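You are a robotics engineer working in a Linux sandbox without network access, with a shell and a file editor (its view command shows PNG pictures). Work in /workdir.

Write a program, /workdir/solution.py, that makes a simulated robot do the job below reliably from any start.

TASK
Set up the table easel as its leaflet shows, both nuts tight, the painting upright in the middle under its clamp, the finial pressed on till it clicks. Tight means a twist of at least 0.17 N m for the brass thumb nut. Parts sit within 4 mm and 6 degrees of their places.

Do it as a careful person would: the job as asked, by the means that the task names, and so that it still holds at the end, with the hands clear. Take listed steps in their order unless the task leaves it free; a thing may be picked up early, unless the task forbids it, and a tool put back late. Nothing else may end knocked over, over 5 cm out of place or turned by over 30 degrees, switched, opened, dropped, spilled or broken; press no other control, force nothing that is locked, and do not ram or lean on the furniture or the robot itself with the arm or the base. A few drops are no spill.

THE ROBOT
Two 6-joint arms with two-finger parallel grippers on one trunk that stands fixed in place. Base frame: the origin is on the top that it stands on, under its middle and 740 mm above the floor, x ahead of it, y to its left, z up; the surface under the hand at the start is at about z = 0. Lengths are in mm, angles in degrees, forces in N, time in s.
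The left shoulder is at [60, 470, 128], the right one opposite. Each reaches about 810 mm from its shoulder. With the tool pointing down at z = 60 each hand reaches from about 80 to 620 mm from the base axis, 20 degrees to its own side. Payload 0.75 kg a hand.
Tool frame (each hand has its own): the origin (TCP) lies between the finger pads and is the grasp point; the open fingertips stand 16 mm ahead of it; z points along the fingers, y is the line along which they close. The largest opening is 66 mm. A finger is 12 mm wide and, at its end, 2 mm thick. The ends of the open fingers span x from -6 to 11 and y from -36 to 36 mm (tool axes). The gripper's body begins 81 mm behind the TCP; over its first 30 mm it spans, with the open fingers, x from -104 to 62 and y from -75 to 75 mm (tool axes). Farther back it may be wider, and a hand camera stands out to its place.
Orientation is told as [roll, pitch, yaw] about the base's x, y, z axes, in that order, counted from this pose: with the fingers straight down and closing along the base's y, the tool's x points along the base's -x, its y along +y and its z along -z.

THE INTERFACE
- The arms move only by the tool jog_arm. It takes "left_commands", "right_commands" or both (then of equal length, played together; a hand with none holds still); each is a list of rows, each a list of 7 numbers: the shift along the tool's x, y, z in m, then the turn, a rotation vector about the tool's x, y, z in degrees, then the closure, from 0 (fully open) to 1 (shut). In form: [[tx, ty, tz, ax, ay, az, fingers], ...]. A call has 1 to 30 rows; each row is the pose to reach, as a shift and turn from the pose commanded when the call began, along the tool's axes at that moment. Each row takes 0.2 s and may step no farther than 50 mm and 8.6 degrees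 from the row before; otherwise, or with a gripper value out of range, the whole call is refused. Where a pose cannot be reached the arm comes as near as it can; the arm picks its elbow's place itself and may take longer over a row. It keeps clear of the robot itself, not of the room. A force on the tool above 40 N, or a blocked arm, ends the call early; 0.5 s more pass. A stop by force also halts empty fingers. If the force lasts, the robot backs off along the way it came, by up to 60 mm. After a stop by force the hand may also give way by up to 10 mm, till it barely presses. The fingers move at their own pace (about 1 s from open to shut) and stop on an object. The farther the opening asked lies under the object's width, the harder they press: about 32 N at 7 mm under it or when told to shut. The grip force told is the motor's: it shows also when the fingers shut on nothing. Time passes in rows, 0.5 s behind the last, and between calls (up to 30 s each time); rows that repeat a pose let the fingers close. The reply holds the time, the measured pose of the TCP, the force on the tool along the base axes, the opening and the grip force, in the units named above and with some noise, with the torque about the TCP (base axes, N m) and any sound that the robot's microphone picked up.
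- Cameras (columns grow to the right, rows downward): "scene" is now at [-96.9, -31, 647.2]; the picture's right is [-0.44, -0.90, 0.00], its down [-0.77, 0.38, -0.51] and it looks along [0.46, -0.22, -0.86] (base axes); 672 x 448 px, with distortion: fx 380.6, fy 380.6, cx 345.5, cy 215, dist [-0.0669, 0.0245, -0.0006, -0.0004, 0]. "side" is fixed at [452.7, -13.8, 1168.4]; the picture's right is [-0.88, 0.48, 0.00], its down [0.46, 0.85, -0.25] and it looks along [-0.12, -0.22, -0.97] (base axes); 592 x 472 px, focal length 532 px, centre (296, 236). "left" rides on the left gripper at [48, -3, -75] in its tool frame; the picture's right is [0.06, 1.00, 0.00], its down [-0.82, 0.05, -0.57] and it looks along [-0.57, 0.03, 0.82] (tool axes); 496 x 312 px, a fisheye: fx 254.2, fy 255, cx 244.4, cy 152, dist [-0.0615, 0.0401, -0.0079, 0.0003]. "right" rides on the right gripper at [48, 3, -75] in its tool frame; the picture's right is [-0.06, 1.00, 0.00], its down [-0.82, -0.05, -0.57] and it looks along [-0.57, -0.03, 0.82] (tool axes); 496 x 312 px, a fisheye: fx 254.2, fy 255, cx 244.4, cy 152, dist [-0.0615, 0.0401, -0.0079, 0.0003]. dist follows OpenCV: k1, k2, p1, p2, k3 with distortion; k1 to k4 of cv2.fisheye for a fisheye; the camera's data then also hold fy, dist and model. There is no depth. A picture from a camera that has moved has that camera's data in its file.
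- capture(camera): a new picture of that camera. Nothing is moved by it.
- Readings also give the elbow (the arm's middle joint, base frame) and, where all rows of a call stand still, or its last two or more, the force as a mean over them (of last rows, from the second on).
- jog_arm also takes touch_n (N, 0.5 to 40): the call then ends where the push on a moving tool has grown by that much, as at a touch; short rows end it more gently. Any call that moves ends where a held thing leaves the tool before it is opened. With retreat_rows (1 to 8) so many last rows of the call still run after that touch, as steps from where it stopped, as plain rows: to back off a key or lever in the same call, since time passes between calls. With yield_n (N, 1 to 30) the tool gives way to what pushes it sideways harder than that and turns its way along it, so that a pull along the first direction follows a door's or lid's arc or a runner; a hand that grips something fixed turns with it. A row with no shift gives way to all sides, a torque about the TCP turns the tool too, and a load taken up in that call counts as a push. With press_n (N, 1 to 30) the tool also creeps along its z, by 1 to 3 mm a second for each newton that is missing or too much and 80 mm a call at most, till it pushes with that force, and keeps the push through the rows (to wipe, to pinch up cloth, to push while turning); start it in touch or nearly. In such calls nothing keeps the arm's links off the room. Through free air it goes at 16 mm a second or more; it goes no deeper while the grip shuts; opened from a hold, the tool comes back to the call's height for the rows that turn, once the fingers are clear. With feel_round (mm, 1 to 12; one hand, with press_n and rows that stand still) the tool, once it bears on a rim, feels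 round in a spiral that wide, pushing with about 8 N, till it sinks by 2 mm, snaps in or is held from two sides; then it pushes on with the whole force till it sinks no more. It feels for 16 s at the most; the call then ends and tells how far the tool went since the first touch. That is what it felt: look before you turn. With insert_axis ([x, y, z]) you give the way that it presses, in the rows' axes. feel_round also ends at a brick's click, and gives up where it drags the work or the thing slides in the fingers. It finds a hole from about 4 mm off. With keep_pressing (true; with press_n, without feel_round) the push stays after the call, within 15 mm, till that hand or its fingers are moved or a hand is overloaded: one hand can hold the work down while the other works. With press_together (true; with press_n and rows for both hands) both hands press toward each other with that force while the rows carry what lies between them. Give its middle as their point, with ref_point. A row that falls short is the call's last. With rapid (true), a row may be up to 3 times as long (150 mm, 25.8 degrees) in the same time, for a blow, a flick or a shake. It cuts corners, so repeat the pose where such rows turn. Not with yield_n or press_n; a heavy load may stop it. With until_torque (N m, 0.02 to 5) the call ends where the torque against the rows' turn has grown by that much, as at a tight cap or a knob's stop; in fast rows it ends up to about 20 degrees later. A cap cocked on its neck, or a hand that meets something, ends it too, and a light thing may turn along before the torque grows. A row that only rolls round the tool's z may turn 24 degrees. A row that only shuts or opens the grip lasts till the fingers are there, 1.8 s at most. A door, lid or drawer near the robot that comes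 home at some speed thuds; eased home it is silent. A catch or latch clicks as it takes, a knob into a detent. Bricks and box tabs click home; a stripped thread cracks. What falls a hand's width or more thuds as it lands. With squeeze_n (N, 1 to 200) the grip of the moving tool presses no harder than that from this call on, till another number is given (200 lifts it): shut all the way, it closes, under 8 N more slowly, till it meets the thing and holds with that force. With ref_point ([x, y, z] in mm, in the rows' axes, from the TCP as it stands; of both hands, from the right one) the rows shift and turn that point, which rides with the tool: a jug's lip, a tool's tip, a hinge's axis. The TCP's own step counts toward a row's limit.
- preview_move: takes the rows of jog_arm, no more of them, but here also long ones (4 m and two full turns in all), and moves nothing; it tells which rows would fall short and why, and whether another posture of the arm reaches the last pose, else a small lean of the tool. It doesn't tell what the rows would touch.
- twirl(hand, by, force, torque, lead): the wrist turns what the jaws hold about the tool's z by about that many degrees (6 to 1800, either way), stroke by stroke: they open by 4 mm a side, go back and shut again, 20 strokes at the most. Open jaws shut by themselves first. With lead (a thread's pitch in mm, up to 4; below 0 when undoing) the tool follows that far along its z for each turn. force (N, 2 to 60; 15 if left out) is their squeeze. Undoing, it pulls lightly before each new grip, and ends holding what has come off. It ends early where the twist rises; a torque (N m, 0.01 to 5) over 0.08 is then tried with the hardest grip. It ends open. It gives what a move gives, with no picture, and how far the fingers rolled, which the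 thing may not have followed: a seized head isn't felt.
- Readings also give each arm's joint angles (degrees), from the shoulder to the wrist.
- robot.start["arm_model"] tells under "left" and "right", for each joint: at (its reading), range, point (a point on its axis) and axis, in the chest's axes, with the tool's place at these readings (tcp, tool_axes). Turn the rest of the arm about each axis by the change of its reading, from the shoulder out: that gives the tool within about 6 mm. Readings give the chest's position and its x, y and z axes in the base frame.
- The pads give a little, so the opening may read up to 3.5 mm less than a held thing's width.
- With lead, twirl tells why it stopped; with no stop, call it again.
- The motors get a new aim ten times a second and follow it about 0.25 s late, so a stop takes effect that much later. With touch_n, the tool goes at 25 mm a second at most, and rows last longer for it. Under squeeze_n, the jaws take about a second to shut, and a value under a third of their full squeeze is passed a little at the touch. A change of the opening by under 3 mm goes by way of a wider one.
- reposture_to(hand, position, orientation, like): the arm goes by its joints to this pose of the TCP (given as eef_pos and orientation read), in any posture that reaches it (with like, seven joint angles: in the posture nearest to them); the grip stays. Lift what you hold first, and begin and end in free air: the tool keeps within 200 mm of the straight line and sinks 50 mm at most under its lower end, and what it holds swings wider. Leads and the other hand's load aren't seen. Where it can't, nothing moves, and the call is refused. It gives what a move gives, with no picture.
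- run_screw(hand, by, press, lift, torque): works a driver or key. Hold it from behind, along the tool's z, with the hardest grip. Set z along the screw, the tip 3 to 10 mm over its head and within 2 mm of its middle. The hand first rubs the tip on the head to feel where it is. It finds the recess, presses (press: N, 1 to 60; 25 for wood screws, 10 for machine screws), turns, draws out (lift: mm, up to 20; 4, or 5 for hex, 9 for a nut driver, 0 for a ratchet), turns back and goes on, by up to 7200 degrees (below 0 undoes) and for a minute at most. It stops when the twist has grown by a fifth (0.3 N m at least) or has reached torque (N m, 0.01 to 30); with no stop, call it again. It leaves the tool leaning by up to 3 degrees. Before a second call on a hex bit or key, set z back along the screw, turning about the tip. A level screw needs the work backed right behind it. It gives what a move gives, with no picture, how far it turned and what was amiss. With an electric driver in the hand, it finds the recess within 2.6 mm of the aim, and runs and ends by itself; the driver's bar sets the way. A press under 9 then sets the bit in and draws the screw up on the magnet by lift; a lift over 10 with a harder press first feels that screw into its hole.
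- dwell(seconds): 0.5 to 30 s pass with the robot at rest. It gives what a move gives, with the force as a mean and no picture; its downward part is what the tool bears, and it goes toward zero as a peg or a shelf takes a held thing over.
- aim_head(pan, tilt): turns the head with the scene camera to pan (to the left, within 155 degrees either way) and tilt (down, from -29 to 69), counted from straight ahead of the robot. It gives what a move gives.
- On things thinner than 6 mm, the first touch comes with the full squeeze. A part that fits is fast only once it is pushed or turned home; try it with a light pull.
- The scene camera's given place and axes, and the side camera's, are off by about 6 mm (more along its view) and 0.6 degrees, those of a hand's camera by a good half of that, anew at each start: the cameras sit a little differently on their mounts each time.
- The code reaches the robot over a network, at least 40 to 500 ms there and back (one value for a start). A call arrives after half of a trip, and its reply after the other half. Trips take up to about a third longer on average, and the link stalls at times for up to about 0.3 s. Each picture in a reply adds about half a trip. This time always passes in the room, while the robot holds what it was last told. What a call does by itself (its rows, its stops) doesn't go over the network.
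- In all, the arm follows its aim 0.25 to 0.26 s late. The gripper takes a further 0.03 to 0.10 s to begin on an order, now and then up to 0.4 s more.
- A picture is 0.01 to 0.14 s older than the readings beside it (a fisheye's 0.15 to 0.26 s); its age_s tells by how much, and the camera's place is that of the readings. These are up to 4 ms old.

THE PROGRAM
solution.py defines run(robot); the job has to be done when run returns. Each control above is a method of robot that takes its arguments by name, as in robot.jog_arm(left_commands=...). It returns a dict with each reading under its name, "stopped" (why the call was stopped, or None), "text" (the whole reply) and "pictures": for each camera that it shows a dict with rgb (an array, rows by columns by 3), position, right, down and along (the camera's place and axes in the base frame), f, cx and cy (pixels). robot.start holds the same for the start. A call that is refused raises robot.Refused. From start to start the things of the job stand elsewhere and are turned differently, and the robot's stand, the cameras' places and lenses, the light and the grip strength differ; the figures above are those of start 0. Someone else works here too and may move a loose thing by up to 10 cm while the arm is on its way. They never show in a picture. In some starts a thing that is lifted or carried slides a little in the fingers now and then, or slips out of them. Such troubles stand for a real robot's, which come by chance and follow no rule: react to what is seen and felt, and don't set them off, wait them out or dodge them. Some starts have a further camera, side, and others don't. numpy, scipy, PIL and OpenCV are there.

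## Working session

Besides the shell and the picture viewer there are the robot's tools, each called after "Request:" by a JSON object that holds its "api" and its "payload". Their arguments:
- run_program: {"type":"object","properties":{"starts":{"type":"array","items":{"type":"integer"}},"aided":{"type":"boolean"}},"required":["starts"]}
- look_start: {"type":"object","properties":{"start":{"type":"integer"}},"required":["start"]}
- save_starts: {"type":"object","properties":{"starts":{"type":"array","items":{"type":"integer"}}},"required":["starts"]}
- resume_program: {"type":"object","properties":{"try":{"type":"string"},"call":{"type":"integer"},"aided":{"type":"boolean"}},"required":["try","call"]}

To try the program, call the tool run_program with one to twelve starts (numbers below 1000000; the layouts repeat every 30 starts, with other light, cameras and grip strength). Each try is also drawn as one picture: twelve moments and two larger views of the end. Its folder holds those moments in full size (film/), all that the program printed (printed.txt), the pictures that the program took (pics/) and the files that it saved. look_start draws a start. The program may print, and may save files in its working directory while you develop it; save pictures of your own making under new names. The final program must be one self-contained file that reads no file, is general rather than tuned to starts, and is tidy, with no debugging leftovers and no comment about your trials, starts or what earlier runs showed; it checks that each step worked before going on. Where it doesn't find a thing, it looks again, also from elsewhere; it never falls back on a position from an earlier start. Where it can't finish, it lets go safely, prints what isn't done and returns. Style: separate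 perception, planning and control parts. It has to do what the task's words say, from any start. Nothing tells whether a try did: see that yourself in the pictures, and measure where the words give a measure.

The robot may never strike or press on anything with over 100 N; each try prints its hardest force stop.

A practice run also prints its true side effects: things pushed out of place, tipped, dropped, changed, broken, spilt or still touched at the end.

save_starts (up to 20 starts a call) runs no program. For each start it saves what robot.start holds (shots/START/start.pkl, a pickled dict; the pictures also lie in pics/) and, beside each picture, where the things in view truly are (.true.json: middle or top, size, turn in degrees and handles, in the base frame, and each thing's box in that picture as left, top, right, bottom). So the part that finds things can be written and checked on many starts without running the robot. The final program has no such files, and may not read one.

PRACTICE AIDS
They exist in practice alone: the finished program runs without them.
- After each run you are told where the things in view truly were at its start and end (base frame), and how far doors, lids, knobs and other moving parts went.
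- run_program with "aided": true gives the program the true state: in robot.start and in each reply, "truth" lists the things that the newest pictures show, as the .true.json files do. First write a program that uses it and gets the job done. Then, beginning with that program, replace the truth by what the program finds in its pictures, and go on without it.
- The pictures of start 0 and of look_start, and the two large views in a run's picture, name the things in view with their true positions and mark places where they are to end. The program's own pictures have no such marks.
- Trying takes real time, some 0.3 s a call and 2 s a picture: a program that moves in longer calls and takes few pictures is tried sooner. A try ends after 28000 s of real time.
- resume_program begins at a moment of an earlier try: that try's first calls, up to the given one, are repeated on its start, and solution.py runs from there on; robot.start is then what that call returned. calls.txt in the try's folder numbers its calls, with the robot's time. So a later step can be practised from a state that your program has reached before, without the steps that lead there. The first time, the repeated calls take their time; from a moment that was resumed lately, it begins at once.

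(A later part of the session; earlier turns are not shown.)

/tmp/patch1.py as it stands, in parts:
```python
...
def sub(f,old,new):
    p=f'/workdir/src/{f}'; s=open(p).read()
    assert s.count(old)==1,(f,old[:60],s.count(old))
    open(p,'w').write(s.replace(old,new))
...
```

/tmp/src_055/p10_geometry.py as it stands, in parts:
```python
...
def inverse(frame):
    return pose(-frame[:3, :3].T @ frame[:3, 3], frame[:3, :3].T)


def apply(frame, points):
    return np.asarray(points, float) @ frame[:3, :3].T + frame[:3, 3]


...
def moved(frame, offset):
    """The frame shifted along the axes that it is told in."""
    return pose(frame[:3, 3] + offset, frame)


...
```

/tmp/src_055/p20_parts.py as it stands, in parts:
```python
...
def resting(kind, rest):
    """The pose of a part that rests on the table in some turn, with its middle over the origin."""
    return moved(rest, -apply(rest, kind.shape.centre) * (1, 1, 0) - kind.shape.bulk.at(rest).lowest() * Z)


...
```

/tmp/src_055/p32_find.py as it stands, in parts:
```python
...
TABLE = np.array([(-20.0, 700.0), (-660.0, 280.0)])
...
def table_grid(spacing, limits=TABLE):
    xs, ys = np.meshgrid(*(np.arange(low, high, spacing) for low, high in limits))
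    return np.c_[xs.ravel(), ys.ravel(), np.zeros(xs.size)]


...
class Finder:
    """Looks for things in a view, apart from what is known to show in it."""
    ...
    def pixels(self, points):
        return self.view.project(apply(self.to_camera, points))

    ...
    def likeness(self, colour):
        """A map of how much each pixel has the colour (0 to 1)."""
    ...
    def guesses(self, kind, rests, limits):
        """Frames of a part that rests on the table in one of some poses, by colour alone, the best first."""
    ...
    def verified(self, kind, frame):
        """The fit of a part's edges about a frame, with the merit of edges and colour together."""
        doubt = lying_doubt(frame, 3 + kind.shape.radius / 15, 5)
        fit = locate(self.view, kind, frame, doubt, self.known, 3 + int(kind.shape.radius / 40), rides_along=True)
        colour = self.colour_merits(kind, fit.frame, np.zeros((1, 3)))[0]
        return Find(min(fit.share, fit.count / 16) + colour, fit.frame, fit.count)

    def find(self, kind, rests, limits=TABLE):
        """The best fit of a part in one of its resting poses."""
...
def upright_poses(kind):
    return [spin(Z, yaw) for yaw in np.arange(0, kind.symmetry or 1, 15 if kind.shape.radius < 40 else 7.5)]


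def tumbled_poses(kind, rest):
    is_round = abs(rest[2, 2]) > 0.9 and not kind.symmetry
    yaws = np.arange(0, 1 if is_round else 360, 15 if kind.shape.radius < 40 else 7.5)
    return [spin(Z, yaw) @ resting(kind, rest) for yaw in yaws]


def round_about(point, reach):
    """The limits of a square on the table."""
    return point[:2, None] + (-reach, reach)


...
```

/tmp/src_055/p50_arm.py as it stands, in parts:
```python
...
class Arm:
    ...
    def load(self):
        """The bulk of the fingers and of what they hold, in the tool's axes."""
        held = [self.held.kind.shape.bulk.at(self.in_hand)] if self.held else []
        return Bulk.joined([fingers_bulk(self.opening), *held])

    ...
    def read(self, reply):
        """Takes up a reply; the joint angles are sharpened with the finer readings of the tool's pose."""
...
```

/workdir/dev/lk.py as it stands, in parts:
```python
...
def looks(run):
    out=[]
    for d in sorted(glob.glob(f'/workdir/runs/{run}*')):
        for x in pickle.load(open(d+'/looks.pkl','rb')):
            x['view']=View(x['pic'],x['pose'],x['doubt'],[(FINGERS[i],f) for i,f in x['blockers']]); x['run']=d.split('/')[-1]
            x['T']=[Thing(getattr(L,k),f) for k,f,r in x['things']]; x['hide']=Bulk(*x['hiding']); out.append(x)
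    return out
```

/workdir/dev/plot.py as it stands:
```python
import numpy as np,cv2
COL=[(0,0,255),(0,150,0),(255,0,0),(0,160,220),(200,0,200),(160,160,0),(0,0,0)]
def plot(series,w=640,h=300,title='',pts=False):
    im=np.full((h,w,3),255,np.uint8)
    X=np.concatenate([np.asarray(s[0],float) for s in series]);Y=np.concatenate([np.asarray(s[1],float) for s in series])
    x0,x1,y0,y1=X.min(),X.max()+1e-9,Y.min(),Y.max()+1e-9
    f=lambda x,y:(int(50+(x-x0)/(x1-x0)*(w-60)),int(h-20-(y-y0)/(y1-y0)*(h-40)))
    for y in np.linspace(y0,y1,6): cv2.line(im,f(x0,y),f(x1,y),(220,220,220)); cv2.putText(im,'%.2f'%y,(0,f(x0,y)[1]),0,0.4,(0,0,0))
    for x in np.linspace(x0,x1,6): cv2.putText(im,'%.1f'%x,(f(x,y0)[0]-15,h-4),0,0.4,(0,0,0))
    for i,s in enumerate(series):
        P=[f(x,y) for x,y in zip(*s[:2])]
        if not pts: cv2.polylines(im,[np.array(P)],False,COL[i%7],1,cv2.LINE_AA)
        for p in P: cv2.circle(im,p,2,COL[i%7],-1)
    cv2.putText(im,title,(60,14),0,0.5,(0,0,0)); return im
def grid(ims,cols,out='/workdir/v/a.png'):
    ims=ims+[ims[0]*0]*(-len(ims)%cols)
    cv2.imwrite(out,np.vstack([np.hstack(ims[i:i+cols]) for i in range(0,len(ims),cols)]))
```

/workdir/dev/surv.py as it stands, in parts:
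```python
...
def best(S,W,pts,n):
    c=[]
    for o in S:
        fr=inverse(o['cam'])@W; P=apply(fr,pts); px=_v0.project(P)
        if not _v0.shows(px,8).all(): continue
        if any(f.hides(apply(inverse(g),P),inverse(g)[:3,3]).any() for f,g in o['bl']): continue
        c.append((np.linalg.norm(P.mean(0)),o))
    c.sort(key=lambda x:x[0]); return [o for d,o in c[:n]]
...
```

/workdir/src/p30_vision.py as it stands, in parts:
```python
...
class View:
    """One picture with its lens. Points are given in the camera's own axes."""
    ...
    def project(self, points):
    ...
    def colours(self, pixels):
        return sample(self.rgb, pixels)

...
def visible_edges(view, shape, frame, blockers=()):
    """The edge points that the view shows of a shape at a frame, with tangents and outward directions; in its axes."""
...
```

```bash
cd /workdir && cat src/p32_find.py
```

```text
# ----------------------------------------------------------------------------
# Perception: finding things anywhere in a picture, by colour and outline
# ----------------------------------------------------------------------------
TABLE = np.array([(-20.0, 700.0), (-660.0, 280.0)])
# The ranges of log(red / green), log(blue / green) and log(green), counted from the table's grey.
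COLOURS = {"light wood": ((0.09, 0.36), (-0.56, -0.15), (-0.85, 2)),
           "dark wood": ((0.12, 0.7), (-0.6, -0.04), (-2.6, -0.35)),
           "brass": ((0.03, 0.4), (-3, -0.48), (-1.6, 2)),
           "green": ((-0.4, -0.055), (-0.3, -0.04), (-1.3, 0.3)),
           "painted": ((-1, -0.035), (-1.5, 0.2), (-1.2, 2)),
           "white": ((-0.05, 0.08), (-0.15, 0.03), (0.09, 2)),
           "red": ((0.28, 3), (-0.22, 0.3), (-2, 2)),
           "blue": ((-2, 0.1), (-0.05, 3), (-2.5, -0.12))}

Find = collections.namedtuple("Find", "merit frame edges", defaults=(0,))


def table_grid(spacing, limits=TABLE):
    xs, ys = np.meshgrid(*(np.arange(low, high, spacing) for low, high in limits))
    return np.c_[xs.ravel(), ys.ravel(), np.zeros(xs.size)]


@functools.cache
def probes(kind):
    """Points well within a part for each of its colours, and points that span its outline."""
    chance, inner = np.random.default_rng(0), collections.defaultdict(list)
    for solid, colour in zip(kind.shape.solids, kind.colours):
        points = apply(solid.frame, chance.uniform(*solid.bounds, size=(400, 3)))
        depth = min(1.5, np.ptp(solid.bounds, axis=0).min() / 4)
        points = points[(solid.distance(points) < -depth) & kind.shape.contains(points)]
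        inner[colour].extend(points[:int(np.ptp(solid.bounds, axis=0).prod() ** (1 / 3) * 3) + 1])
    hull = kind.shape.points[ConvexHull(kind.shape.points).vertices]
    inner = {colour: chance.permutation(points)[:48] for colour, points in inner.items()}
    return inner, chance.permutation(hull)[:32]


class Finder:
    """Looks for things in a view, apart from what is known to show in it."""

    def __init__(self, view, hiding=Bulk()):
        self.view, self.to_camera, self.known, self.maps = view, inverse(view.pose), [], {}
        self.free = view.shows(np.dstack(np.meshgrid(*map(np.arange, view.size))), 1).astype(np.float32)
        self.cover(Bulk.joined([hiding, *(shape.bulk.at(view.pose @ frame) for shape, frame in view.blockers)]))
        red, green, blue = np.moveaxis(np.log(cv2.GaussianBlur(view.rgb, (0, 0), 0.7) + 8), 2, 0)
        tones = np.dstack([red - green, blue - green, green])
        pixels = self.pixels(table_grid(12))
        table = sample(tones, pixels[view.shows(pixels)])
        table = table[(table[:, 2] > np.log(70)) & (np.abs(table[:, :2]).max(axis=1) < 0.18)]
        self.tones = tones - (np.median(table, axis=0) if len(table) else np.float32([0, 0, 4.9]))
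        burnt = self.tones[red > np.log(250)]
        self.tones[red > np.log(250), 0] = np.maximum(burnt[:, 0], np.minimum(-0.8 * burnt[:, 1], 0.2))

    def pixels(self, points):
        return self.view.project(apply(self.to_camera, points))

    def cover(self, bulk):
        corners = np.array(list(itertools.product(np.linspace(-1, 1, 3), repeat=3)))
        for frame, half in zip(bulk.frames, bulk.halves):
            pixels = self.pixels(apply(frame, corners * half))
            if self.view.shows(pixels).any():
                outline = cv2.convexHull(np.clip(pixels, -2000, 2000).round().astype(np.int32))
                cv2.fillConvexPoly(self.free, outline, 0.0)

    def add(self, *things):
        self.known += things
        self.cover(Bulk.joined(thing.bulk.grown(12 if thing.kind is LEAFLET else 2) for thing in things))

    def shown(self, kind, frame, others):
        """The pixels of those points within a part that are in view and that no other thing hides, and their share."""
        points = apply(self.to_camera @ frame, next(iter(probes(kind)[0].values())))
        pixels = self.view.project(points)
        is_shown = self.view.shows(pixels)
        for shape, place in self.view.blockers + [(other.kind.shape, self.to_camera @ other.frame) for other in others]:
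            is_shown &= ~shape.hides(apply(inverse(place), points), inverse(place)[:3, 3])
        return pixels[is_shown], is_shown.mean()

    def colour_share(self, kind, frame, others):
        pixels, share = self.shown(kind, frame, others)
        return sample(self.likeness(kind.colours[0]), pixels).mean() if share else 0.0

    def likeness(self, colour):
        """A map of how much each pixel has the colour (0 to 1)."""
        if colour not in self.maps and colour == "printed":
            paper = cv2.morphologyEx(self.tones[..., 2], cv2.MORPH_CLOSE, np.ones((9, 9)))
            ink = cv2.GaussianBlur(np.minimum(paper - self.tones[..., 2], 0.3), (0, 0), 3)
            ink = cv2.morphologyEx(ink, cv2.MORPH_CLOSE, np.ones((15, 15)))
            self.maps[colour] = np.clip(np.minimum(ink / 0.04 - 0.5, paper / 0.1 + 1.5), 0, 1)
        if colour not in self.maps:
            low, high = np.float32(COLOURS[colour]).T
            within = np.minimum(self.tones - low, high - self.tones) / np.float32([0.04, 0.06, 0.12])
            self.maps[colour] = np.clip(within.min(axis=2) + 0.5, 0, 1)
        return self.maps[colour]

    def share(self, colour, pixels):
        """For rows of pixels, how much of the free ones have the colour, and how much of them is free."""
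        free = sample(self.free, pixels)
        return (sample(self.likeness(colour), pixels) * free).sum(axis=1) / (free.sum(axis=1) + 1), free.mean(axis=1)

    def colour_merits(self, kind, frame, shifts):
        """For shifts of a frame: how much more a part there would have its colour within its outline than round it."""
        inner, hull = probes(kind)
        merits = np.zeros(len(shifts))
        for colour, points in inner.items():
            share, free = self.share(colour, self.pixels(shifts[:, None] + apply(frame, points)))
            merits += share * np.minimum(2 * free, 0.7 + 0.3 * free) / len(inner)
        likely = np.flatnonzero(merits > 0.25)
        if len(likely):
            angles = np.arange(16) * np.pi / 8
            ways = np.c_[np.cos(angles), np.sin(angles)]
            pixels = self.pixels(shifts[likely, None] + apply(frame, hull))
            rim = np.take_along_axis(pixels, (pixels @ ways.T).argmax(axis=1)[..., None], axis=1) + 3.5 * ways
            rim = np.concatenate([rim + share * (np.roll(rim, 1, axis=1) - rim) for share in (0.2, 0.5, 0.8)], axis=1)
            merits[likely] -= 0.8 * self.share(kind.colours[0], rim)[0]
        return merits

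    def guesses(self, kind, rests, limits):
        """Frames of a part that rests on the table in one of some poses, by colour alone, the best first."""
        colour, points = next(iter(probes(kind)[0].items()))
        near, found = cv2.blur(self.likeness(colour) * self.free, (9, 9)), []
        grid = table_grid(2 + min(np.prod(np.sort(kind.shape.high - kind.shape.low)[:2]) ** 0.5 / 8, 10), limits)
        pixels = functools.cache(lambda height: self.pixels(grid + height * Z))
        for rest in rests:
            middle = apply(rest, points.mean(axis=0))
            spots = grid[sample(near, pixels(round(middle[2]))) > 0.04] - middle * (1, 1, 0)
            merits = self.colour_merits(kind, rest, spots)
            found += [Find(merits[index], moved(rest, spots[index])) for index in np.argsort(-merits)[:60]]
        return sorted((find for find in found if find.merit > 0.2), key=lambda find: -find.merit)

    def verified(self, kind, frame):
        """The fit of a part's edges about a frame, with the merit of edges and colour together."""
        doubt = lying_doubt(frame, 3 + kind.shape.radius / 15, 5)
        fit = locate(self.view, kind, frame, doubt, self.known, 3 + int(kind.shape.radius / 40), rides_along=True)
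        colour = self.colour_merits(kind, fit.frame, np.zeros((1, 3)))[0]
        return Find(min(fit.share, fit.count / 16) + colour, fit.frame, fit.count)

    def find(self, kind, rests, limits=TABLE):
        """The best fit of a part in one of its resting poses."""
        tried, best = [], Find(0.0, None)
        for guess in self.guesses(kind, rests, limits):
            if len(tried) > 4 + len(rests) / 12 or guess.merit + 1.15 < best.merit:
                break
            if not any(is_alike(kind, guess.frame, other) for other in tried):
                tried.append(guess.frame)
                best = max(best, self.verified(kind, guess.frame), key=lambda find: find.merit)
        return best

    def find_part(self, kind, handicap, limits=TABLE):
        """The best fit of a part that stands upright; given a handicap, also of a tumbled one that is better by that.
        Of poses that look alike, the one that accounts for more edges is favoured."""
        upright = self.find(kind, upright_poses(kind), limits)
        finds = [upright, *(self.find(kind, tumbled_poses(kind, rest), limits) for rest in kind.rests if handicap)]
        most = max(find.edges for find in finds) + 1
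        return max(finds, key=lambda find: find.merit + 0.5 * find.edges / most - (0 if find is upright else handicap))


def upright_poses(kind):
    return [spin(Z, yaw) for yaw in np.arange(0, kind.symmetry or 1, 15 if kind.shape.radius < 40 else 7.5)]


def tumbled_poses(kind, rest):
    is_round = abs(rest[2, 2]) > 0.9 and not kind.symmetry
    yaws = np.arange(0, 1 if is_round else 360, 15 if kind.shape.radius < 40 else 7.5)
    return [spin(Z, yaw) @ resting(kind, rest) for yaw in yaws]


def round_about(point, reach):
    """The limits of a square on the table."""
    return point[:2, None] + (-reach, reach)


def lying_doubt(frame, across, yaw):
    """The covariance of a part that rests on the table in whatever pose, or leans in a hole, told in its own axes."""
    across, tilt = (min(across, 3), 5) if 0.7 < frame[2, 2] < 0.99 else (across, 0.2)
    return carried(spreads(across, across, 0.3, tilt, tilt, yaw), pose(rotation=frame))


def is_alike(kind, frame, other):
    """Whether a part would show about the same at two frames."""
    away = np.linalg.norm(apply(frame, kind.shape.centre) - apply(other, kind.shape.centre))
    return away < 8 + kind.shape.radius / 10 and any(np.trace(frame[:3, :3].T @ (other @ like)[:3, :3]) > 2.7
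                                                    for like in kind.turns)


def find_side_wall(finder):
    """The shaded line where the wall at the robot's right meets the table, as the x axis of a frame."""
    frames = [lying(250, y, yaw) for y, yaw in itertools.product(np.arange(-720.0, -550, 2), np.arange(-6, 6.1, 0.5))]
    points = np.array([apply(frame, np.linspace(-200, 300, 60)[:, None] * X) for frame in frames])
    table, wall = (finder.pixels(points + aside * Y) for aside in (7, -7))
    free = np.prod([sample(finder.free, pixels) * finder.view.shows(pixels) for pixels in (table, wall)], axis=0)
    steps = np.minimum(np.abs(sample(finder.tones, table) - sample(finder.tones, wall)).sum(axis=2), 0.3)
    merits = (steps * free).sum(axis=1) / (free.sum(axis=1) + 20) / 0.3
    return frames[merits.argmax()]
```

```bash
cd /workdir && cat dev/t_fin.py && cat src/p55_scout.py && cat /tmp/patch1.py
```

```text
import sys; sys.path.insert(0,'/workdir/dev')
import lib as L
from lib import *
import pickle,cv2
Lk={l['n']:l for l in pickle.load(open('/workdir/runs/055_start550/looks.pkl','rb'))}; rows=[[],[]]
for n,want in ((688,'U'),(690,'U'),(726,'L'),(728,'L'),(730,'L'),(764,'L'),(781,'U'),(783,'U'),(800,'L')):
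    l=Lk[n]; v=View(l['pic'],l['pose'],l['doubt'],[(FINGERS[a],b) for a,b in l['blockers']]); p=np.array((428,-326,10) if n<700 else (393,-379,10) if n<740 else (150,-150,10),float)
    f=Finder(v); lim=round_about(p,25); fs=[f.find(FINIAL,upright_poses(FINIAL),lim),f.find(FINIAL,tumbled_poses(FINIAL,ON_FRONT),lim)]
    r=f.find_part(FINIAL,.04,lim)
    print(n,want,'U' if r.frame[2,2]>.9 else 'L',*['%.2f(c%.2f)/%d'%(x.merit,f.colour_merits(FINIAL,x.frame,np.zeros((1,3)))[0],x.edges) for x in fs])
    u=v.project(apply(inverse(v.pose),p))
    for row,x in zip(rows,fs):
        im=cv2.resize(cv2.getRectSubPix((255*(v.rgb[:,:,::-1]/255)**.8).astype(np.uint8),(65,65),tuple(map(float,u))),(130,130),interpolation=cv2.INTER_CUBIC)
        fr=inverse(v.pose)@x.frame; Q,_,_=visible_edges(v,FINIAL.shape,fr,v.blockers)
        for q in (v.project(apply(fr,Q))-u)*2+64.5: cv2.circle(im,(int(q[0]*16),int(q[1]*16)),14,(255,0,0),-1,cv2.LINE_AA,4)
        row.append(im[::-1,::-1])
cv2.imwrite('/workdir/v/a.png',np.vstack([np.hstack(r) for r in rows]))
# ----------------------------------------------------------------------------
# Control: moving through free air, and looking
# ----------------------------------------------------------------------------
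LOOK_SPOTS = [np.array([x, y, 0.0]) for y in (-470, -330, -100, 80) for x in (330, 450, 200)]
# How high over its seat a part may show, and how far off the middle the painting.
SEATED, CENTRED = 2.8, 1.7


class Scout:
    """Leads the two arms about the room, and keeps the knowledge of the room up to date."""

    def __init__(self, robot):
        self.robot = robot
        self.arms = {side: Arm(robot, side) for side in SIDES}
        self.arm = self.builder = self.arms["right"]
        self.room, self.head_error = Room(), np.zeros(3)
        self.easel = self.room.easel

    def report(self, setback):
        print("Setback: %s" % setback)

    def go(self, arm, joints, slack=0.0):
        if joints is None:
            raise Setback("a pose is out of reach")
        arm.regain_aim()
        planner = Planner(arm, self.room, slack=slack)
        route = planner.route(joints, caution=1.0) or planner.route(joints, caution=0.35)
        if route is None:
            raise Setback("no free way was found")
        arm.travel(route, functools.partial(planner.room_round, load=arm.load, opening=arm.widest_opening))
        if np.abs(arm.joints - joints).max() > 2.5:
            arm.lose_aim()
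            raise FellShort("the arm fell short")
        arm.regain_aim()

    def park(self, arm):
        if np.abs(arm.joints - PARKED).max() > 3:
            self.go(arm, PARKED)

    def use(self, side):
        """Makes an arm ready for work, with the other one out of its way."""
        arm = self.arms[side]
        self.park(next(other for other in self.arms.values() if other is not arm))
        self.arm = arm
        if not arm.is_calibrated:
            self.calibrate(arm)
        return arm

    def raise_arms(self):
        """Takes the arms up from where they start, before anything is known of the room."""
        for arm in self.arms.values():
            arm.regain_aim()
            rises = (arm.joints + (0, -shoulder, -elbow, 0, shoulder + elbow, 0)
                     for shoulder, elbow in np.linspace((0, 0), (30, 20), 16))
            raised = min(rises, key=lambda joints: abs(tool_at(arm.side, joints)[2, 3] - 310))
            arm.travel([arm.joints, np.clip(raised, *JOINT_RANGES.T), PARKED])

    def survey(self):
        """Finds the kit: first from the head, then more closely with a hand's camera."""
        for finder in self.head_views():
            if self.room.furnish(finder):
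                self.room.wall = find_side_wall(finder)
                self.room.search(finder)
                return self.look_round([step.kind for step in STEPS])
        raise Setback("the base, the rack, the painting or the leaflet wasn't found")

    def head_views(self):
        """Pictures of the table from the head, in one turn of it after the other, with the arms out of the way."""
        for arm in self.arms.values():
            self.park(arm)
        for pan, tilt in ((-28, 58), (-12, 62), (-42, 54)):
            self.robot.aim_head(pan=pan, tilt=tilt)
            view = View(self.robot.capture(camera="scene")["pictures"]["scene"])
            view.pose = moved(view.pose, self.head_error)
            finder = Finder(view, Bulk.joined([OTHER_KIT, *(arm.bulk for arm in self.arms.values())]))
            finder.add(*self.room.things)
            yield finder

    def calibrate(self, arm):
        """Looks at the base from the postures in which the arm is least sure of its camera."""
        base, is_first = self.easel["base"], not any(other.is_calibrated for other in self.arms.values())
        calibration = Calibration(arm.side, base.frame, (12, 12, 2) if is_first else (0.7, 0.7, 0.15))
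        postures = Planner(arm, self.room, slack=15).viewpoints(apply(base.frame, 20 * Z), (270, 330))

        def worth(joints):
            doubt = np.linalg.slogdet(calibration.expected(joints - arm.offsets)[1])[1]
            return doubt - sweep(arm.side, arm.joints, joints) / 250 - strain(joints)

        arm.set_opening(FULL_OPENING)
        for _ in range(min(14, len(postures))):
            self.go(arm, postures.pop(int(np.argmax([worth(joints) for joints in postures]))), slack=12)
            if calibration.add(arm.look(), arm.reading, self.room.others(base)):
                arm.offsets, arm.mount, frame = calibration.unpacked(calibration.state)
                if is_first:
                    self.head_error += self.room.shift_all(frame[:3, 3] - base.frame[:3, 3])
                    base.frame, base.is_rough = frame, False
            if len(calibration.sightings) >= 6 and calibration.fingers:
                arm.is_calibrated = True
                return
        raise Setback("the base wasn't seen well enough to calibrate the %s arm" % arm.side)

    def look_down(self, arm, spot):
        """Looks at a spot from above, measures what is in doubt there and notes missing parts."""
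        if not arm.held:
            arm.set_opening(FULL_OPENING)
        joints = Planner(arm, self.room).overlook(spot)
        if joints is not None:
            self.go(arm, joints)
            finder = Finder(arm.look(), OTHER_KIT)
            self.room.measure_wall(finder.view)
            self.room.refresh(finder)
            self.room.question(finder.view)
            finder.add(*self.room.things)
            self.room.search(finder)

    def take_over(self, arm):
        """Has an arm measure the base anew if the other one worked on the easel last: each reckons a little amiss."""
        if arm is not self.builder:
            self.builder, self.easel["base"].is_rough = arm, True
            self.look_down(arm, self.easel["base"].frame[:3, 3])

    def look_round(self, kinds):
        """Looks down on all that is in doubt, and further while parts of some kinds are missing."""
        arm, spots = self.use("right"), list(LOOK_SPOTS)
        while spots:
            rough = [thing.frame[:3, 3] for thing in self.room.things if thing.is_rough and thing.holder is None]
            worths = [sum(np.exp(-np.linalg.norm(place - spot) ** 3 / 150 ** 3) for place in rough) for spot in spots]
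            if max(worths) < 0.6 and not set(kinds) & set(self.room.missing()):
                return
            self.look_down(arm, spots.pop(int(np.argmax(worths))))

    def look_for(self, kind, place):
        """Looks anew at what stands round a place; while a part of the kind is missing, also from elsewhere."""
        self.room.doubt(place, 100)
        self.room.handicaps.setdefault(kind, Room.MISLAID)
        for aside in ((0, 0), (70, 70), (-70, -70), (70, -70), (-70, 70)):
            self.look_down(self.arm, np.r_[place[:2] + aside, 0])
            if kind not in self.room.missing():
                return
        for finder in self.head_views():
            self.room.search(finder)
            if kind not in self.room.missing():
                break
        self.look_round([kind])

    def sight(self, arm, thing, is_near=False):
        """Measures a part before it is gripped. One that has a holder is given up only when it is missed again."""
        if not self.room.confirm(Finder(arm.look()), thing, is_near):
            if thing.holder is None or thing.is_missed:
                self.room.forget(thing)
            thing.is_missed = thing.is_rough = True
            raise Setback("the %s isn't where it was seen" % thing.kind.name)
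        thing.is_missed = False

    def offset_on_easel(self, view, thing):
        """How far a part's middle is off that of its seat in a picture, along its axes; None if it doesn't show."""
        shows_base = self.room.measure_base(view, NUDGED)
        seat, middle = seat_for(thing.step, self.easel), thing.kind.shape.centre
        fit = locate(view, thing.kind, seat, seating_doubt(thing.kind)[0], self.room.others(thing), 6, shows_base)
        if fit.share < 0.5 or fit.count < 20:
            return None
        thing.frame = fit.frame
        if thing.kind is LEDGE:
            self.room.measure_guides(view, self.room.of_kind(POST), PLAY, shows_base)
        return apply(inverse(seat) @ fit.frame, middle) - middle

    def inspect(self, arm, thing):
        """Looks at a part on the easel from aside; tells whether it sits as it should. The painting, and a part that
        seems to stand proud, are looked at again till two looks agree. The finial shows only from above, so its click
        has to vouch for its height."""
        arm.set_opening(FULL_OPENING)
        highest = np.inf if thing.kind is FINIAL else SEATED
        thing.frame, offsets = seat_for(thing.step, self.easel), []
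        for joints in Planner(arm, self.room).inspections(thing, self.easel)[:5]:
            self.go(arm, joints)
            offset = self.offset_on_easel(arm.look(), thing)
            if offset is not None:
                is_plain = thing.kind is not PAINTING and (offset[2] < highest or not thing.is_fast)
                agrees = any(np.abs(offset - other)[::2].max() < 1.5 for other in offsets)
                offsets.append(offset)
                if agrees or is_plain and len(offsets) == 1:
                    break
        if not offsets:
            self.room.forget(thing)
            raise Setback("the %s isn't seen on the easel" % thing.step.name)
        across, back, height = np.median(offsets, axis=0)
        is_well = height < highest and thing.is_fast and (thing.kind is not PAINTING or abs(across) < CENTRED)
        thing.frame = seat_for(thing.step, self.easel) @ (np.eye(4) if is_well else shift(across, back, max(height, 0)))
        return is_well
import re
def sub(f,old,new):
    p=f'/workdir/src/{f}'; s=open(p).read()
    assert s.count(old)==1,(f,old[:60],s.count(old))
    open(p,'w').write(s.replace(old,new))
def between(f,a,b,new):
    p=f'/workdir/src/{f}'; s=open(p).read()
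    assert s.count(a)==1,(f,a,s.count(a)); i=s.index(a); j=s.index(b,i) if b else len(s)
    open(p,'w').write(s[:i]+new+s[j:])
```

```bash
cd /workdir && cat src/p20_parts.py
```

```text
# ----------------------------------------------------------------------------
# The kit: its parts, how they may be gripped, and the leaflet's steps
# A part's axes: origin in the middle of its foot, x to the right, y to the back, z up.
# ----------------------------------------------------------------------------
Grasp = collections.namedtuple("Grasp", "tool width cost")


def grasps(point, width, yaws, tilts, cost=0.0, pinch=PINCH):
    """Ways to pinch a part at a point: at yaw 0 the fingers close along its y; a tilt raises the hand's camera."""
    result = []
    for yaw, tilt in itertools.product(yaws, tilts):
        hand = spin(Z, yaw) @ POINTING_DOWN @ spin(Y, tilt) @ pose(-pinch)
        height = max(point[2], TIP_CLEARANCE - fingers_bulk(width).at(hand).lowest()) if tilt < 90 else point[2]
        result.append(Grasp(shift(point[0], point[1], height) @ hand, width, cost + max(tilt / 35, -tilt / 18)))
    return result


def tumbled_grasps(point, width, yaws, tilts=(40, -50), height=None):
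    """Ways to take a part that lies on its side: from above to shift it, and at some tilts to stand it up.
    Given its height, these also serve to get it from its top onto a side."""
    ways = grasps(point, width, yaws, tilts, 4)
    flipped = [way._replace(tool=shift(z=height) @ ON_TOP @ way.tool) for way in ways if height]
    return grasps(point, width, yaws, [90], 4) + ways + flipped


ON_FRONT, ON_BACK, ON_RIGHT, ON_LEFT, ON_TOP = spin(X, 90), spin(X, -90), spin(Y, 90), spin(Y, -90), spin(X, 180)


class Kind:
    """A sort of part, of one colour or with one for each of its first solids. Its symmetry is the turn about z that
    leaves it as it was, 0 for a round one; its rests are the turns, besides upright, in which it may come to lie."""

    def __init__(self, name, shape, colour, symmetry, ways=(), rests=(ON_FRONT,)):
        self.name, self.shape, self.symmetry, self.rests = name, shape, symmetry, rests
        self.colours = [colour] * len(shape.solids) if isinstance(colour, str) else colour
        self.turns = [spin(Z, yaw) for yaw in np.arange(0, 360, symmetry or 7.5)]
        self.grasps = sorted((grasp for grasp in ways if HAND_BULK.at(grasp.tool).gap(shape.bulk) > 3),
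                             key=lambda grasp: grasp.cost)


TIP_CLEARANCE = 2.5
# A grasp that costs more than this serves only to shift a part on the table.
SURE_GRASP = 3.9
# Tilts of the hand. Between the ones named askance, its camera looks along a tall part and can't see the foot.
SLIGHT, ASKANCE = (0, 15, -15, 28, -28), (0, 14, 40, 58)
BEAM = shift(0, 22.5, 52) @ spin(X, -10)
POST_XS = (-50.0, 50.0)
RED_HOLE, BLUE_HOLE, RECESS = (68.0, -60.5), (96.0, -36.5), (-75.0, -52.5)

BASE = Kind(
    "base", Shape([bar(224, 165, (2, 22)), bar(150, 34, (-38, 0), frame=BEAM)],
                  [*(bar(17, 17, (-24, 0), x, 0, BEAM) for x in POST_XS), rod(9, (6, 22), *RED_HOLE),
                   rod(9, (6, 22), *BLUE_HOLE), rod(42, (12, 22), *RECESS)]), "light wood", 360)
POST = Kind(
    "post", Shape([bevelled(15.7, 15.7, 129, 1.3), turned([(2.9, 129), (2.9, 154), (2, 155)])]), "light wood", 90,
    grasps((0, 0, 108), 16, [0], ASKANCE) + tumbled_grasps((0, 0, 68), 16, [0], ()))
COLLAR = Kind(
    "collar", Shape([bar(25.8, 25.8, (0, 22))], [bar(17.3, 17.3, (0, 22))]), "dark wood", 90,
    grasps((0, 0, 13), 26, [0], SLIGHT + (40, -40)) + tumbled_grasps((0, 0, 13), 26, [0]))
LEDGE = Kind(
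    "ledge", Shape([block((-80, 80), (-2.4, 25), (0, 16)), block((-80, 80), (-25, -2.4), (0, 10)),
                    block((-80, 80), (-25, -20), (10, 16))],
                   [*(bar(18, 17.2, (0, 16), x, 11) for x in POST_XS), bar(23.6, 13.2, (5, 16), 0, 11)]),
    "light wood", 360,
    [grasp for x, cost in ((0, 0), (-45, 4), (45, 4)) for grasp in grasps((x, 0, 9), 50, [0, 180], SLIGHT, cost)]
    + tumbled_grasps((0, 0, 9), 50, [0, 180], height=16), (ON_TOP, ON_RIGHT, ON_LEFT))
RAIL = Kind(
    "head rail", Shape([bar(136, 26.6, (0, 14))], [*(rod(7.2, (0, 14), x) for x in POST_XS), bar(23.6, 13.2, (0, 14))]),
    "light wood", 180, grasps((0, 0, 9), 26.6, [0], SLIGHT))
NUT = Kind(
    "nut", Shape([rod(23.4, (3, 14)), rod(12, (0, 3))], [rod(6.3, (0, 14))]), "brass", 0,
    grasps((0, 0, 10), 23.5, [0], SLIGHT + (40,), pinch=PINCH * Z)
    + grasps((0, 0, 10), 23.5, [0], (15, 22, 30, 40), 1, pinch=np.array([4.0, 0, 11]))
    + grasps((0, 0, 9), 23.5, [0], (10, 15, 20, 25, 32), 4, pinch=np.array([7.0, 0, 13]))
    + tumbled_grasps((0, 0, 10), 23.5, [0], height=14), (ON_FRONT, ON_TOP))
MAST = Kind(
    "mast", Shape([bevelled(22, 12, 190, 2.3), turned([(3.5, 190), (3.5, 199), (2.5, 200)])]), "dark wood", 180,
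    grasps((0, 0, 140), 22, [90], ASKANCE) + grasps((0, 0, 140), 12, [0], ASKANCE, cost=0.5)
    + tumbled_grasps((0, 0, 96), 22, [90], ()) + tumbled_grasps((0, 0, 96), 12, [0], ()), (ON_FRONT, ON_RIGHT))
PAINTING = Kind(
    "painting", Shape([bar(130, 14, (0, 150))]), "painted", 360,
    [grasp for x, tilts, cost in ((-46, (0, 8, -12), 0), (46, (54, 66), 0), (-54, (-20, -28, -36), 1))
     for sign, yaw in ((1, 0), (-1, 180)) for grasp in grasps((sign * x, 0, 134), 14, [yaw], tilts, cost)])
CLAMP = Kind(
    "clamp", Shape([block((-20, 20), (-1.8, 24.5), (0, 20)), block((-20, 20), (-19.7, -1.8), (5.5, 20)),
                    block((-20, 20), (-24.5, -19.7), (0, 20))], [bar(23.8, 13.7, (0, 20), 0, 11.5)]),
    "light wood", 360,
    grasps((0, 9, 14), 40, [90, 270], SLIGHT) + grasps((0, 0, 12), 49, [0, 180], SLIGHT, cost=1)
    + tumbled_grasps((0, 0, 12), 40, [90, 270], height=20) + tumbled_grasps((0, 0, 12), 49, [0, 180], height=20),
    (ON_TOP, ON_FRONT, ON_BACK, ON_RIGHT, ON_LEFT))
FINIAL = Kind(
    "finial", Shape([turned([(10.9, 0), (10.9, 10.7), (10.2, 14.4), (8.3, 17.6), (5.4, 20.1), (1.9, 21.4)])]),
    "light wood", 0, grasps((0, 0, 9), 22, [0], SLIGHT) + tumbled_grasps((0, 0, 9), 22, [0]))
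DIPPER = Kind(
    "dipper", Shape([turned([(19.3, 0), (20, 38)])], [rod(34, (4, 38))]), "green", 0,
    grasps((0, 0, 27), 40, [0], SLIGHT + (40, -40)) + tumbled_grasps((0, 0, 22), 40, [0], height=38),
    (ON_FRONT, ON_TOP))
BRUSH_SHAPE = Shape([turned([(4, 0), (3.9, 50), (3.45, 92)]), turned([(3.35, 92), (3.05, 107.8)]),
                     turned([(2.9, 107.8), (3.6, 114.9), (2.5, 122), (0.6, 128)])], bands=[(3.45, 92), (3.05, 107.8)])
BRUSH_GRASPS = (grasps((0, 0, 72), 7.4, [0], ASKANCE) + grasps((0, 0, 92), 6.9, [0], ASKANCE, cost=1)
                + tumbled_grasps((0, 0, 56), 7.6, [0], ()))
RED_BRUSH = Kind("red brush", BRUSH_SHAPE, ["red"], 0, BRUSH_GRASPS)
BLUE_BRUSH = Kind("blue brush", BRUSH_SHAPE, ["blue"], 0, BRUSH_GRASPS)
# How a brush is put into a post's hole of the rack, toward one of its corners, and how it topples on from there.
LEANS = [spin(Z, yaw) @ shift(-2.1) @ spin(Y, 12) for yaw in (45, 135, 225, 315)]
TOPPLE = shift(-1.5) @ spin(Y, 13)
RACK = Kind("rack", Shape([bar(60, 260, (0, 26))]), "white", 180)
STAND = Kind("stand", Shape([bar(90, 50, (0, 25))]), "white", 180)
LEAFLET = Kind("leaflet", Shape([bar(422, 3, (0, 301), frame=shift(z=2) @ spin(X, -30))]), "printed", 360)
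CONTENTS = {RACK: [(kind, shift(0, y, 6)) for kind, y in ((RED_BRUSH, -105.7), (BLUE_BRUSH, -60.7), (POST, -10.7),
                                                          (POST, 44.3), (MAST, 99.3))],
            STAND: [(PAINTING, shift(z=8))]}
FULL_RACK = Kind(
    "full rack", Shape([*RACK.shape.solids, bar(16, 16, (26, 135), 0, -10.7), bar(16, 16, (26, 135), 0, 44.3),
                        bar(22, 12, (26, 196), 0, 99.3)]), ["white", "light wood", "light wood", "dark wood"], 360)
FULL_STAND = Kind("full stand", Shape([bar(130, 14, (8, 158)), *STAND.shape.solids]), ["painted", "white"], 360)
FASTENERS = NUT, FINIAL
# The turns in which a part looks much the same from afar.
MISTAKABLE = {LEDGE: (0, 180), CLAMP: (0, 90, 180, 270)}


class Step(collections.namedtuple("Step", "name kind place gates entry slide snug", defaults=(0.0, np.eye(4)))):
    """A part's place in the base's axes, and its gates: the parts that guide it there, each with the point where its
    close fit begins. Then two heights over that place: where it first comes level with the easel, and from where it
    may be left to slide down by itself. Last, how it is nudged as it is set down."""


def on_beam(name, kind, place, gates, *rest, **named):
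    gates = [(guide, apply(BEAM, point)) for guide, point in gates]
    return Step(name, kind, BEAM @ shift(*place), gates, *rest, **named)


def on_base(name, kind, spot, floor):
    return Step(name, kind, shift(*spot, floor), [("base", np.array([*spot, 22.0]))], 22 - floor)


def is_hole(spot):
    """Whether a spot to put a part aside is a hole in the rack, and not one on the table."""
    return spot[2, 2] > 0.9 and spot[2, 3] > 3


def on_table(kind, spot):
    return Step(kind.name, kind, spot, [], 20.0 if is_hole(spot) else 0.0)


def at_rest(spot):
    """Where a part ends that is let go of at a spot."""
    return spot @ TOPPLE if is_hole(spot) else spot


def way_up(frame):
    """The way that a part is lifted from a frame: along its z, unless it has tumbled."""
    return frame[:3, 2] if frame[2, 2] > 0.7 else Z


def raised(frame, height):
    return moved(frame, height * way_up(frame))


def resting(kind, rest):
    """The pose of a part that rests on the table in some turn, with its middle over the origin."""
    return moved(rest, -apply(rest, kind.shape.centre) * (1, 1, 0) - kind.shape.bulk.at(rest).lowest() * Z)


BASE_STEP = on_table(BASE, np.eye(4))
HANDS = list(zip(("left", "right"), POST_XS))
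SHOULDERS, STUDS = ([(hand + " post", (x, 0, height)) for hand, x in HANDS] for height in (104, 130.5))
STEPS = [
    *(on_beam(hand + " post", POST, (x, 0, -24), [("base", (x, 0, 0))], 24) for hand, x in HANDS),
    *(on_beam(hand + " collar", COLLAR, (x, 0, 0), [gate], 131, 55) for (hand, x), gate in zip(HANDS, SHOULDERS)),
    on_beam("ledge", LEDGE, (0, -11, 22), SHOULDERS, 109, 45),
    on_beam("head rail", RAIL, (0, 0, 105), STUDS, 26),
    *(on_beam(hand + " nut", NUT, (x, 0, 119), [gate], 12) for (hand, x), gate in zip(HANDS, STUDS)),
    on_beam("mast", MAST, (0, 0, 27), [("head rail", (0, 0, 119)), ("ledge", (0, 0, 38))], 106),
    on_beam("painting", PAINTING, (0, -21.5, 32), [("ledge", (0, -21.5, 38))], 6, snug=shift(y=2.5) @ spin(X, 2)),
    on_beam("clamp", CLAMP, (0, -11.5, 176.5), [("mast", (0, 0, 216))], 50.5, snug=shift(y=1.5)),
    on_beam("finial", FINIAL, (0, 0, 217), [("mast", (0, 0, 226.5))], 10),
    on_base("dipper", DIPPER, RECESS, 12),
    on_base("red brush", RED_BRUSH, RED_HOLE, 6),
    on_base("blue brush", BLUE_BRUSH, BLUE_HOLE, 6)]


class Thing:
    """A part in the room, where it was last seen. Once it is on the easel, step tells where it belongs.

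    It is rough while its place is in doubt, and fast unless it has still to be screwed or pressed on.
    """

    def __init__(self, kind, frame, holder=None):
        self.kind, self.frame, self.holder, self.step = kind, frame, holder, None
        self.is_rough, self.is_missed, self.is_fast, self.failed_picks = True, False, kind not in FASTENERS, []

    @property
    def bulk(self):
        return self.kind.shape.bulk.at(self.frame)

    @property
    def middle(self):
        return apply(self.frame, self.kind.shape.centre)

    @property
    def is_loose(self):
        return bool(self.kind.grasps) and self.holder is None
```

```bash
cd /workdir && cat > dev/t_fin2.py <<'EOF'
import sys; sys.path.insert(0,'/workdir/dev')
import lib as L
from lib import *
import pickle,cv2
def overlap(self,kind,frame):
    px=self.pixels(apply(frame,kind.shape.points))
    mask=np.zeros(self.free.shape,np.float32); cv2.fillConvexPoly(mask,cv2.convexHull((px*16).round().astype(np.int32)),1.0,cv2.LINE_8,4)
    near=cv2.dilate(mask,np.ones((13,13)))
    col=self.likeness(kind.colours[0])*near
    return (np.minimum(mask,col)*self.free).sum()/((np.maximum(mask,col)*self.free).sum()+1)
Lk={l['n']:l for l in pickle.load(open('/workdir/runs/055_start550/looks.pkl','rb'))}; rows=[[],[],[]]
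for n,want in ((688,'U'),(690,'U'),(726,'L'),(728,'L'),(730,'L'),(764,'L'),(781,'U'),(783,'U'),(800,'L')):
    l=Lk[n]; v=View(l['pic'],l['pose'],l['doubt'],[(FINGERS[a],b) for a,b in l['blockers']]); p=np.array((428,-326,10) if n<700 else (393,-379,10) if n<740 else (150,-150,10),float)
    f=Finder(v); lim=round_about(p,25); fs=[]
    for poses in (upright_poses(FINIAL),tumbled_poses(FINIAL,ON_FRONT)):
        g=f.guesses(FINIAL,poses,lim)[:150]
        sc=[overlap(f,FINIAL,x.frame) for x in g]; order=np.argsort(sc)[::-1]
        vs=[f.verified(FINIAL,g[i].frame) for i in order[:4]]
        b=max(vs,key=lambda x:x.merit+2*overlap(f,FINIAL,x.frame)); fs.append(b)
    print(n,want,*['%.2f(o%.2f)/%d'%(x.merit,overlap(f,FINIAL,x.frame),x.edges) for x in fs])
    u=v.project(apply(inverse(v.pose),p))
    for k,(row,x) in enumerate(zip(rows,fs+[fs[0]])):
        src=(255*(v.rgb[:,:,::-1]/255)**.8).astype(np.uint8) if k<2 else np.dstack([(255*f.likeness('light wood')).astype(np.uint8)]*3)
        im=cv2.resize(cv2.getRectSubPix(src,(65,65),tuple(map(float,u))),(130,130),interpolation=cv2.INTER_CUBIC)
        fr=inverse(v.pose)@x.frame; Q,_,_=visible_edges(v,FINIAL.shape,fr,v.blockers)
        if k<2:
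          for q in (v.project(apply(fr,Q))-u)*2+64.5: cv2.circle(im,(int(q[0]*16),int(q[1]*16)),14,(255,0,0),-1,cv2.LINE_AA,4)
        row.append(im[::-1,::-1])
cv2.imwrite('/workdir/v/a.png',np.vstack([np.hstack(r) for r in rows]))
EOF
python3 dev/t_fin2.py
```

```text
688 U 1.62(o0.91)/29 1.47(o0.81)/35
690 U 1.50(o0.95)/24 1.51(o0.84)/33
726 L 1.60(o0.85)/28 1.58(o0.84)/34
728 L 1.40(o0.81)/27 1.50(o0.85)/28
730 L 1.31(o0.85)/25 1.52(o0.88)/29
764 L 1.46(o0.84)/25 1.57(o0.91)/31
781 U 1.60(o0.94)/28 1.40(o0.81)/22
783 U 1.62(o0.62)/41 1.40(o0.66)/29
800 L 1.57(o0.89)/29 1.46(o0.89)/26
```

View /workdir/v/a.png

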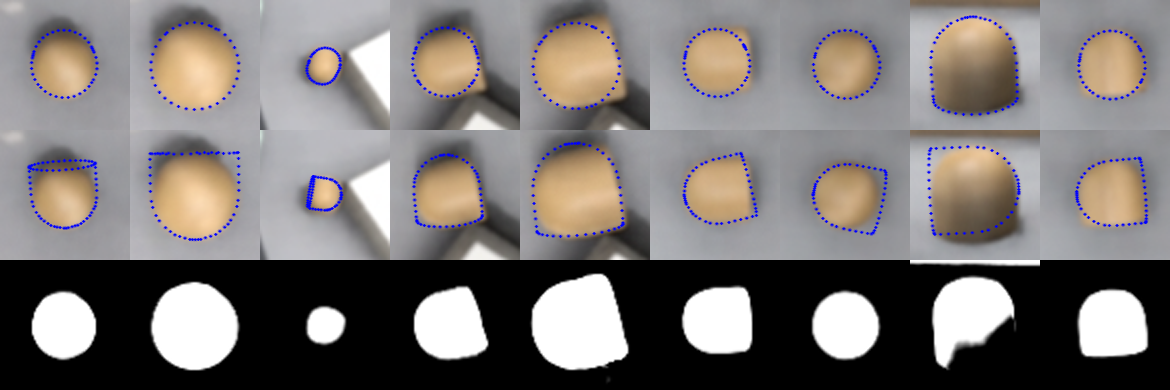

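```bash
cd /workdir && python3 - <<'EOF'
exec(open('/tmp/patch1.py').read())
sub('p32_find.py','''    def find_part(self, kind, handicap, limits=TABLE):''','''    def silhouette(self, kind, frame):
        outline = cv2.convexHull((16 * self.pixels(apply(frame, kind.shape.points))).round().astype(np.int32))
        return cv2.fillConvexPoly(np.zeros_like(self.free), outline, 1.0, shift=4) * self.free

    def by_silhouette(self, kind, frame, handicap):
        """The resting pose, near a frame, in which a convex part best covers the patch of its colour."""
        patch = self.likeness(kind.colours[0]) * self.free * cv2.dilate(self.silhouette(kind, frame), np.ones((17, 17)))
        spots = table_grid(1.2, round_about(apply(frame, kind.shape.centre), 3.7))
        poses = [resting(kind, np.eye(4)), *(turn for rest in kind.rests for turn in tumbled_poses(kind, rest))]

        def overlap(place):
            covered = self.silhouette(kind, place)
            share = np.minimum(covered, patch).sum() / (np.maximum(covered, patch).sum() + 1)
            return share - handicap / 2 * (place[2, 2] < 0.9)

        return max((moved(turn, spot) for turn in poses for spot in spots), key=overlap)

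    def find_part(self, kind, handicap, limits=TABLE):''')
sub('p32_find.py','''        return max(finds, key=lambda find: find.merit + 0.5 * find.edges / most - (0 if find is upright else handicap))
''','''        best = max(finds, key=lambda find: find.merit + 0.5 * find.edges / most - (0 if find is upright else handicap))
        if kind is FINIAL and handicap and best.merit:
            return best._replace(frame=self.verified(kind, self.by_silhouette(kind, best.frame, handicap)).frame)
        return best
''')
sub('p32_find.py','''Of poses that look alike, the one that accounts for more edges is favoured."""''','''Of poses that look alike, the one that accounts for more edges is favoured; the finial has too few for that."""''')
EOF
time python3 dev/t_fin.py; grep -n "find_part\|handicap" src/p37_room.py
```

```text
688 U U 1.62(c0.92)/29 1.47(c0.96)/35
690 U U 1.47(c0.89)/25 1.54(c0.96)/30
726 L L 1.60(c0.95)/28 1.58(c0.98)/34
728 L L 1.40(c0.79)/27 1.47(c0.93)/26
730 L L 1.31(c0.69)/25 1.41(c0.92)/24
764 L L 1.46(c0.85)/25 1.59(c0.95)/32
781 U U 1.55(c0.95)/25 1.52(c0.98)/34
783 U L 1.62(c0.82)/41 1.22(c0.77)/22
800 L L 1.57(c0.89)/29 1.46(c0.94)/26
16:    # The handicaps of tumbled poses: for a part that has only gone from its place, and for one that has fallen.
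20:        self.things, self.easel, self.mistakes, self.handicaps = [], {}, [], {}
75:        self.handicaps.pop(thing.kind, None)
87:            self.handicaps[thing.kind] = self.FALLEN
92:        self.handicaps[thing.kind] = self.FALLEN
120:            found = finder.find_part(kind, self.handicaps.get(kind))
134:                finds = [(finder.find_part(kind, self.handicaps.get(kind), limits), kind) for kind in kinds]
162:        if thing.kind in self.handicaps and thing.is_loose and not is_near:
163:            found = finder.find_part(thing.kind, self.handicaps[thing.kind], round_about(thing.middle, 25))
real	0m10.767s
user	0m10.095s
sys	0m0.115s
```

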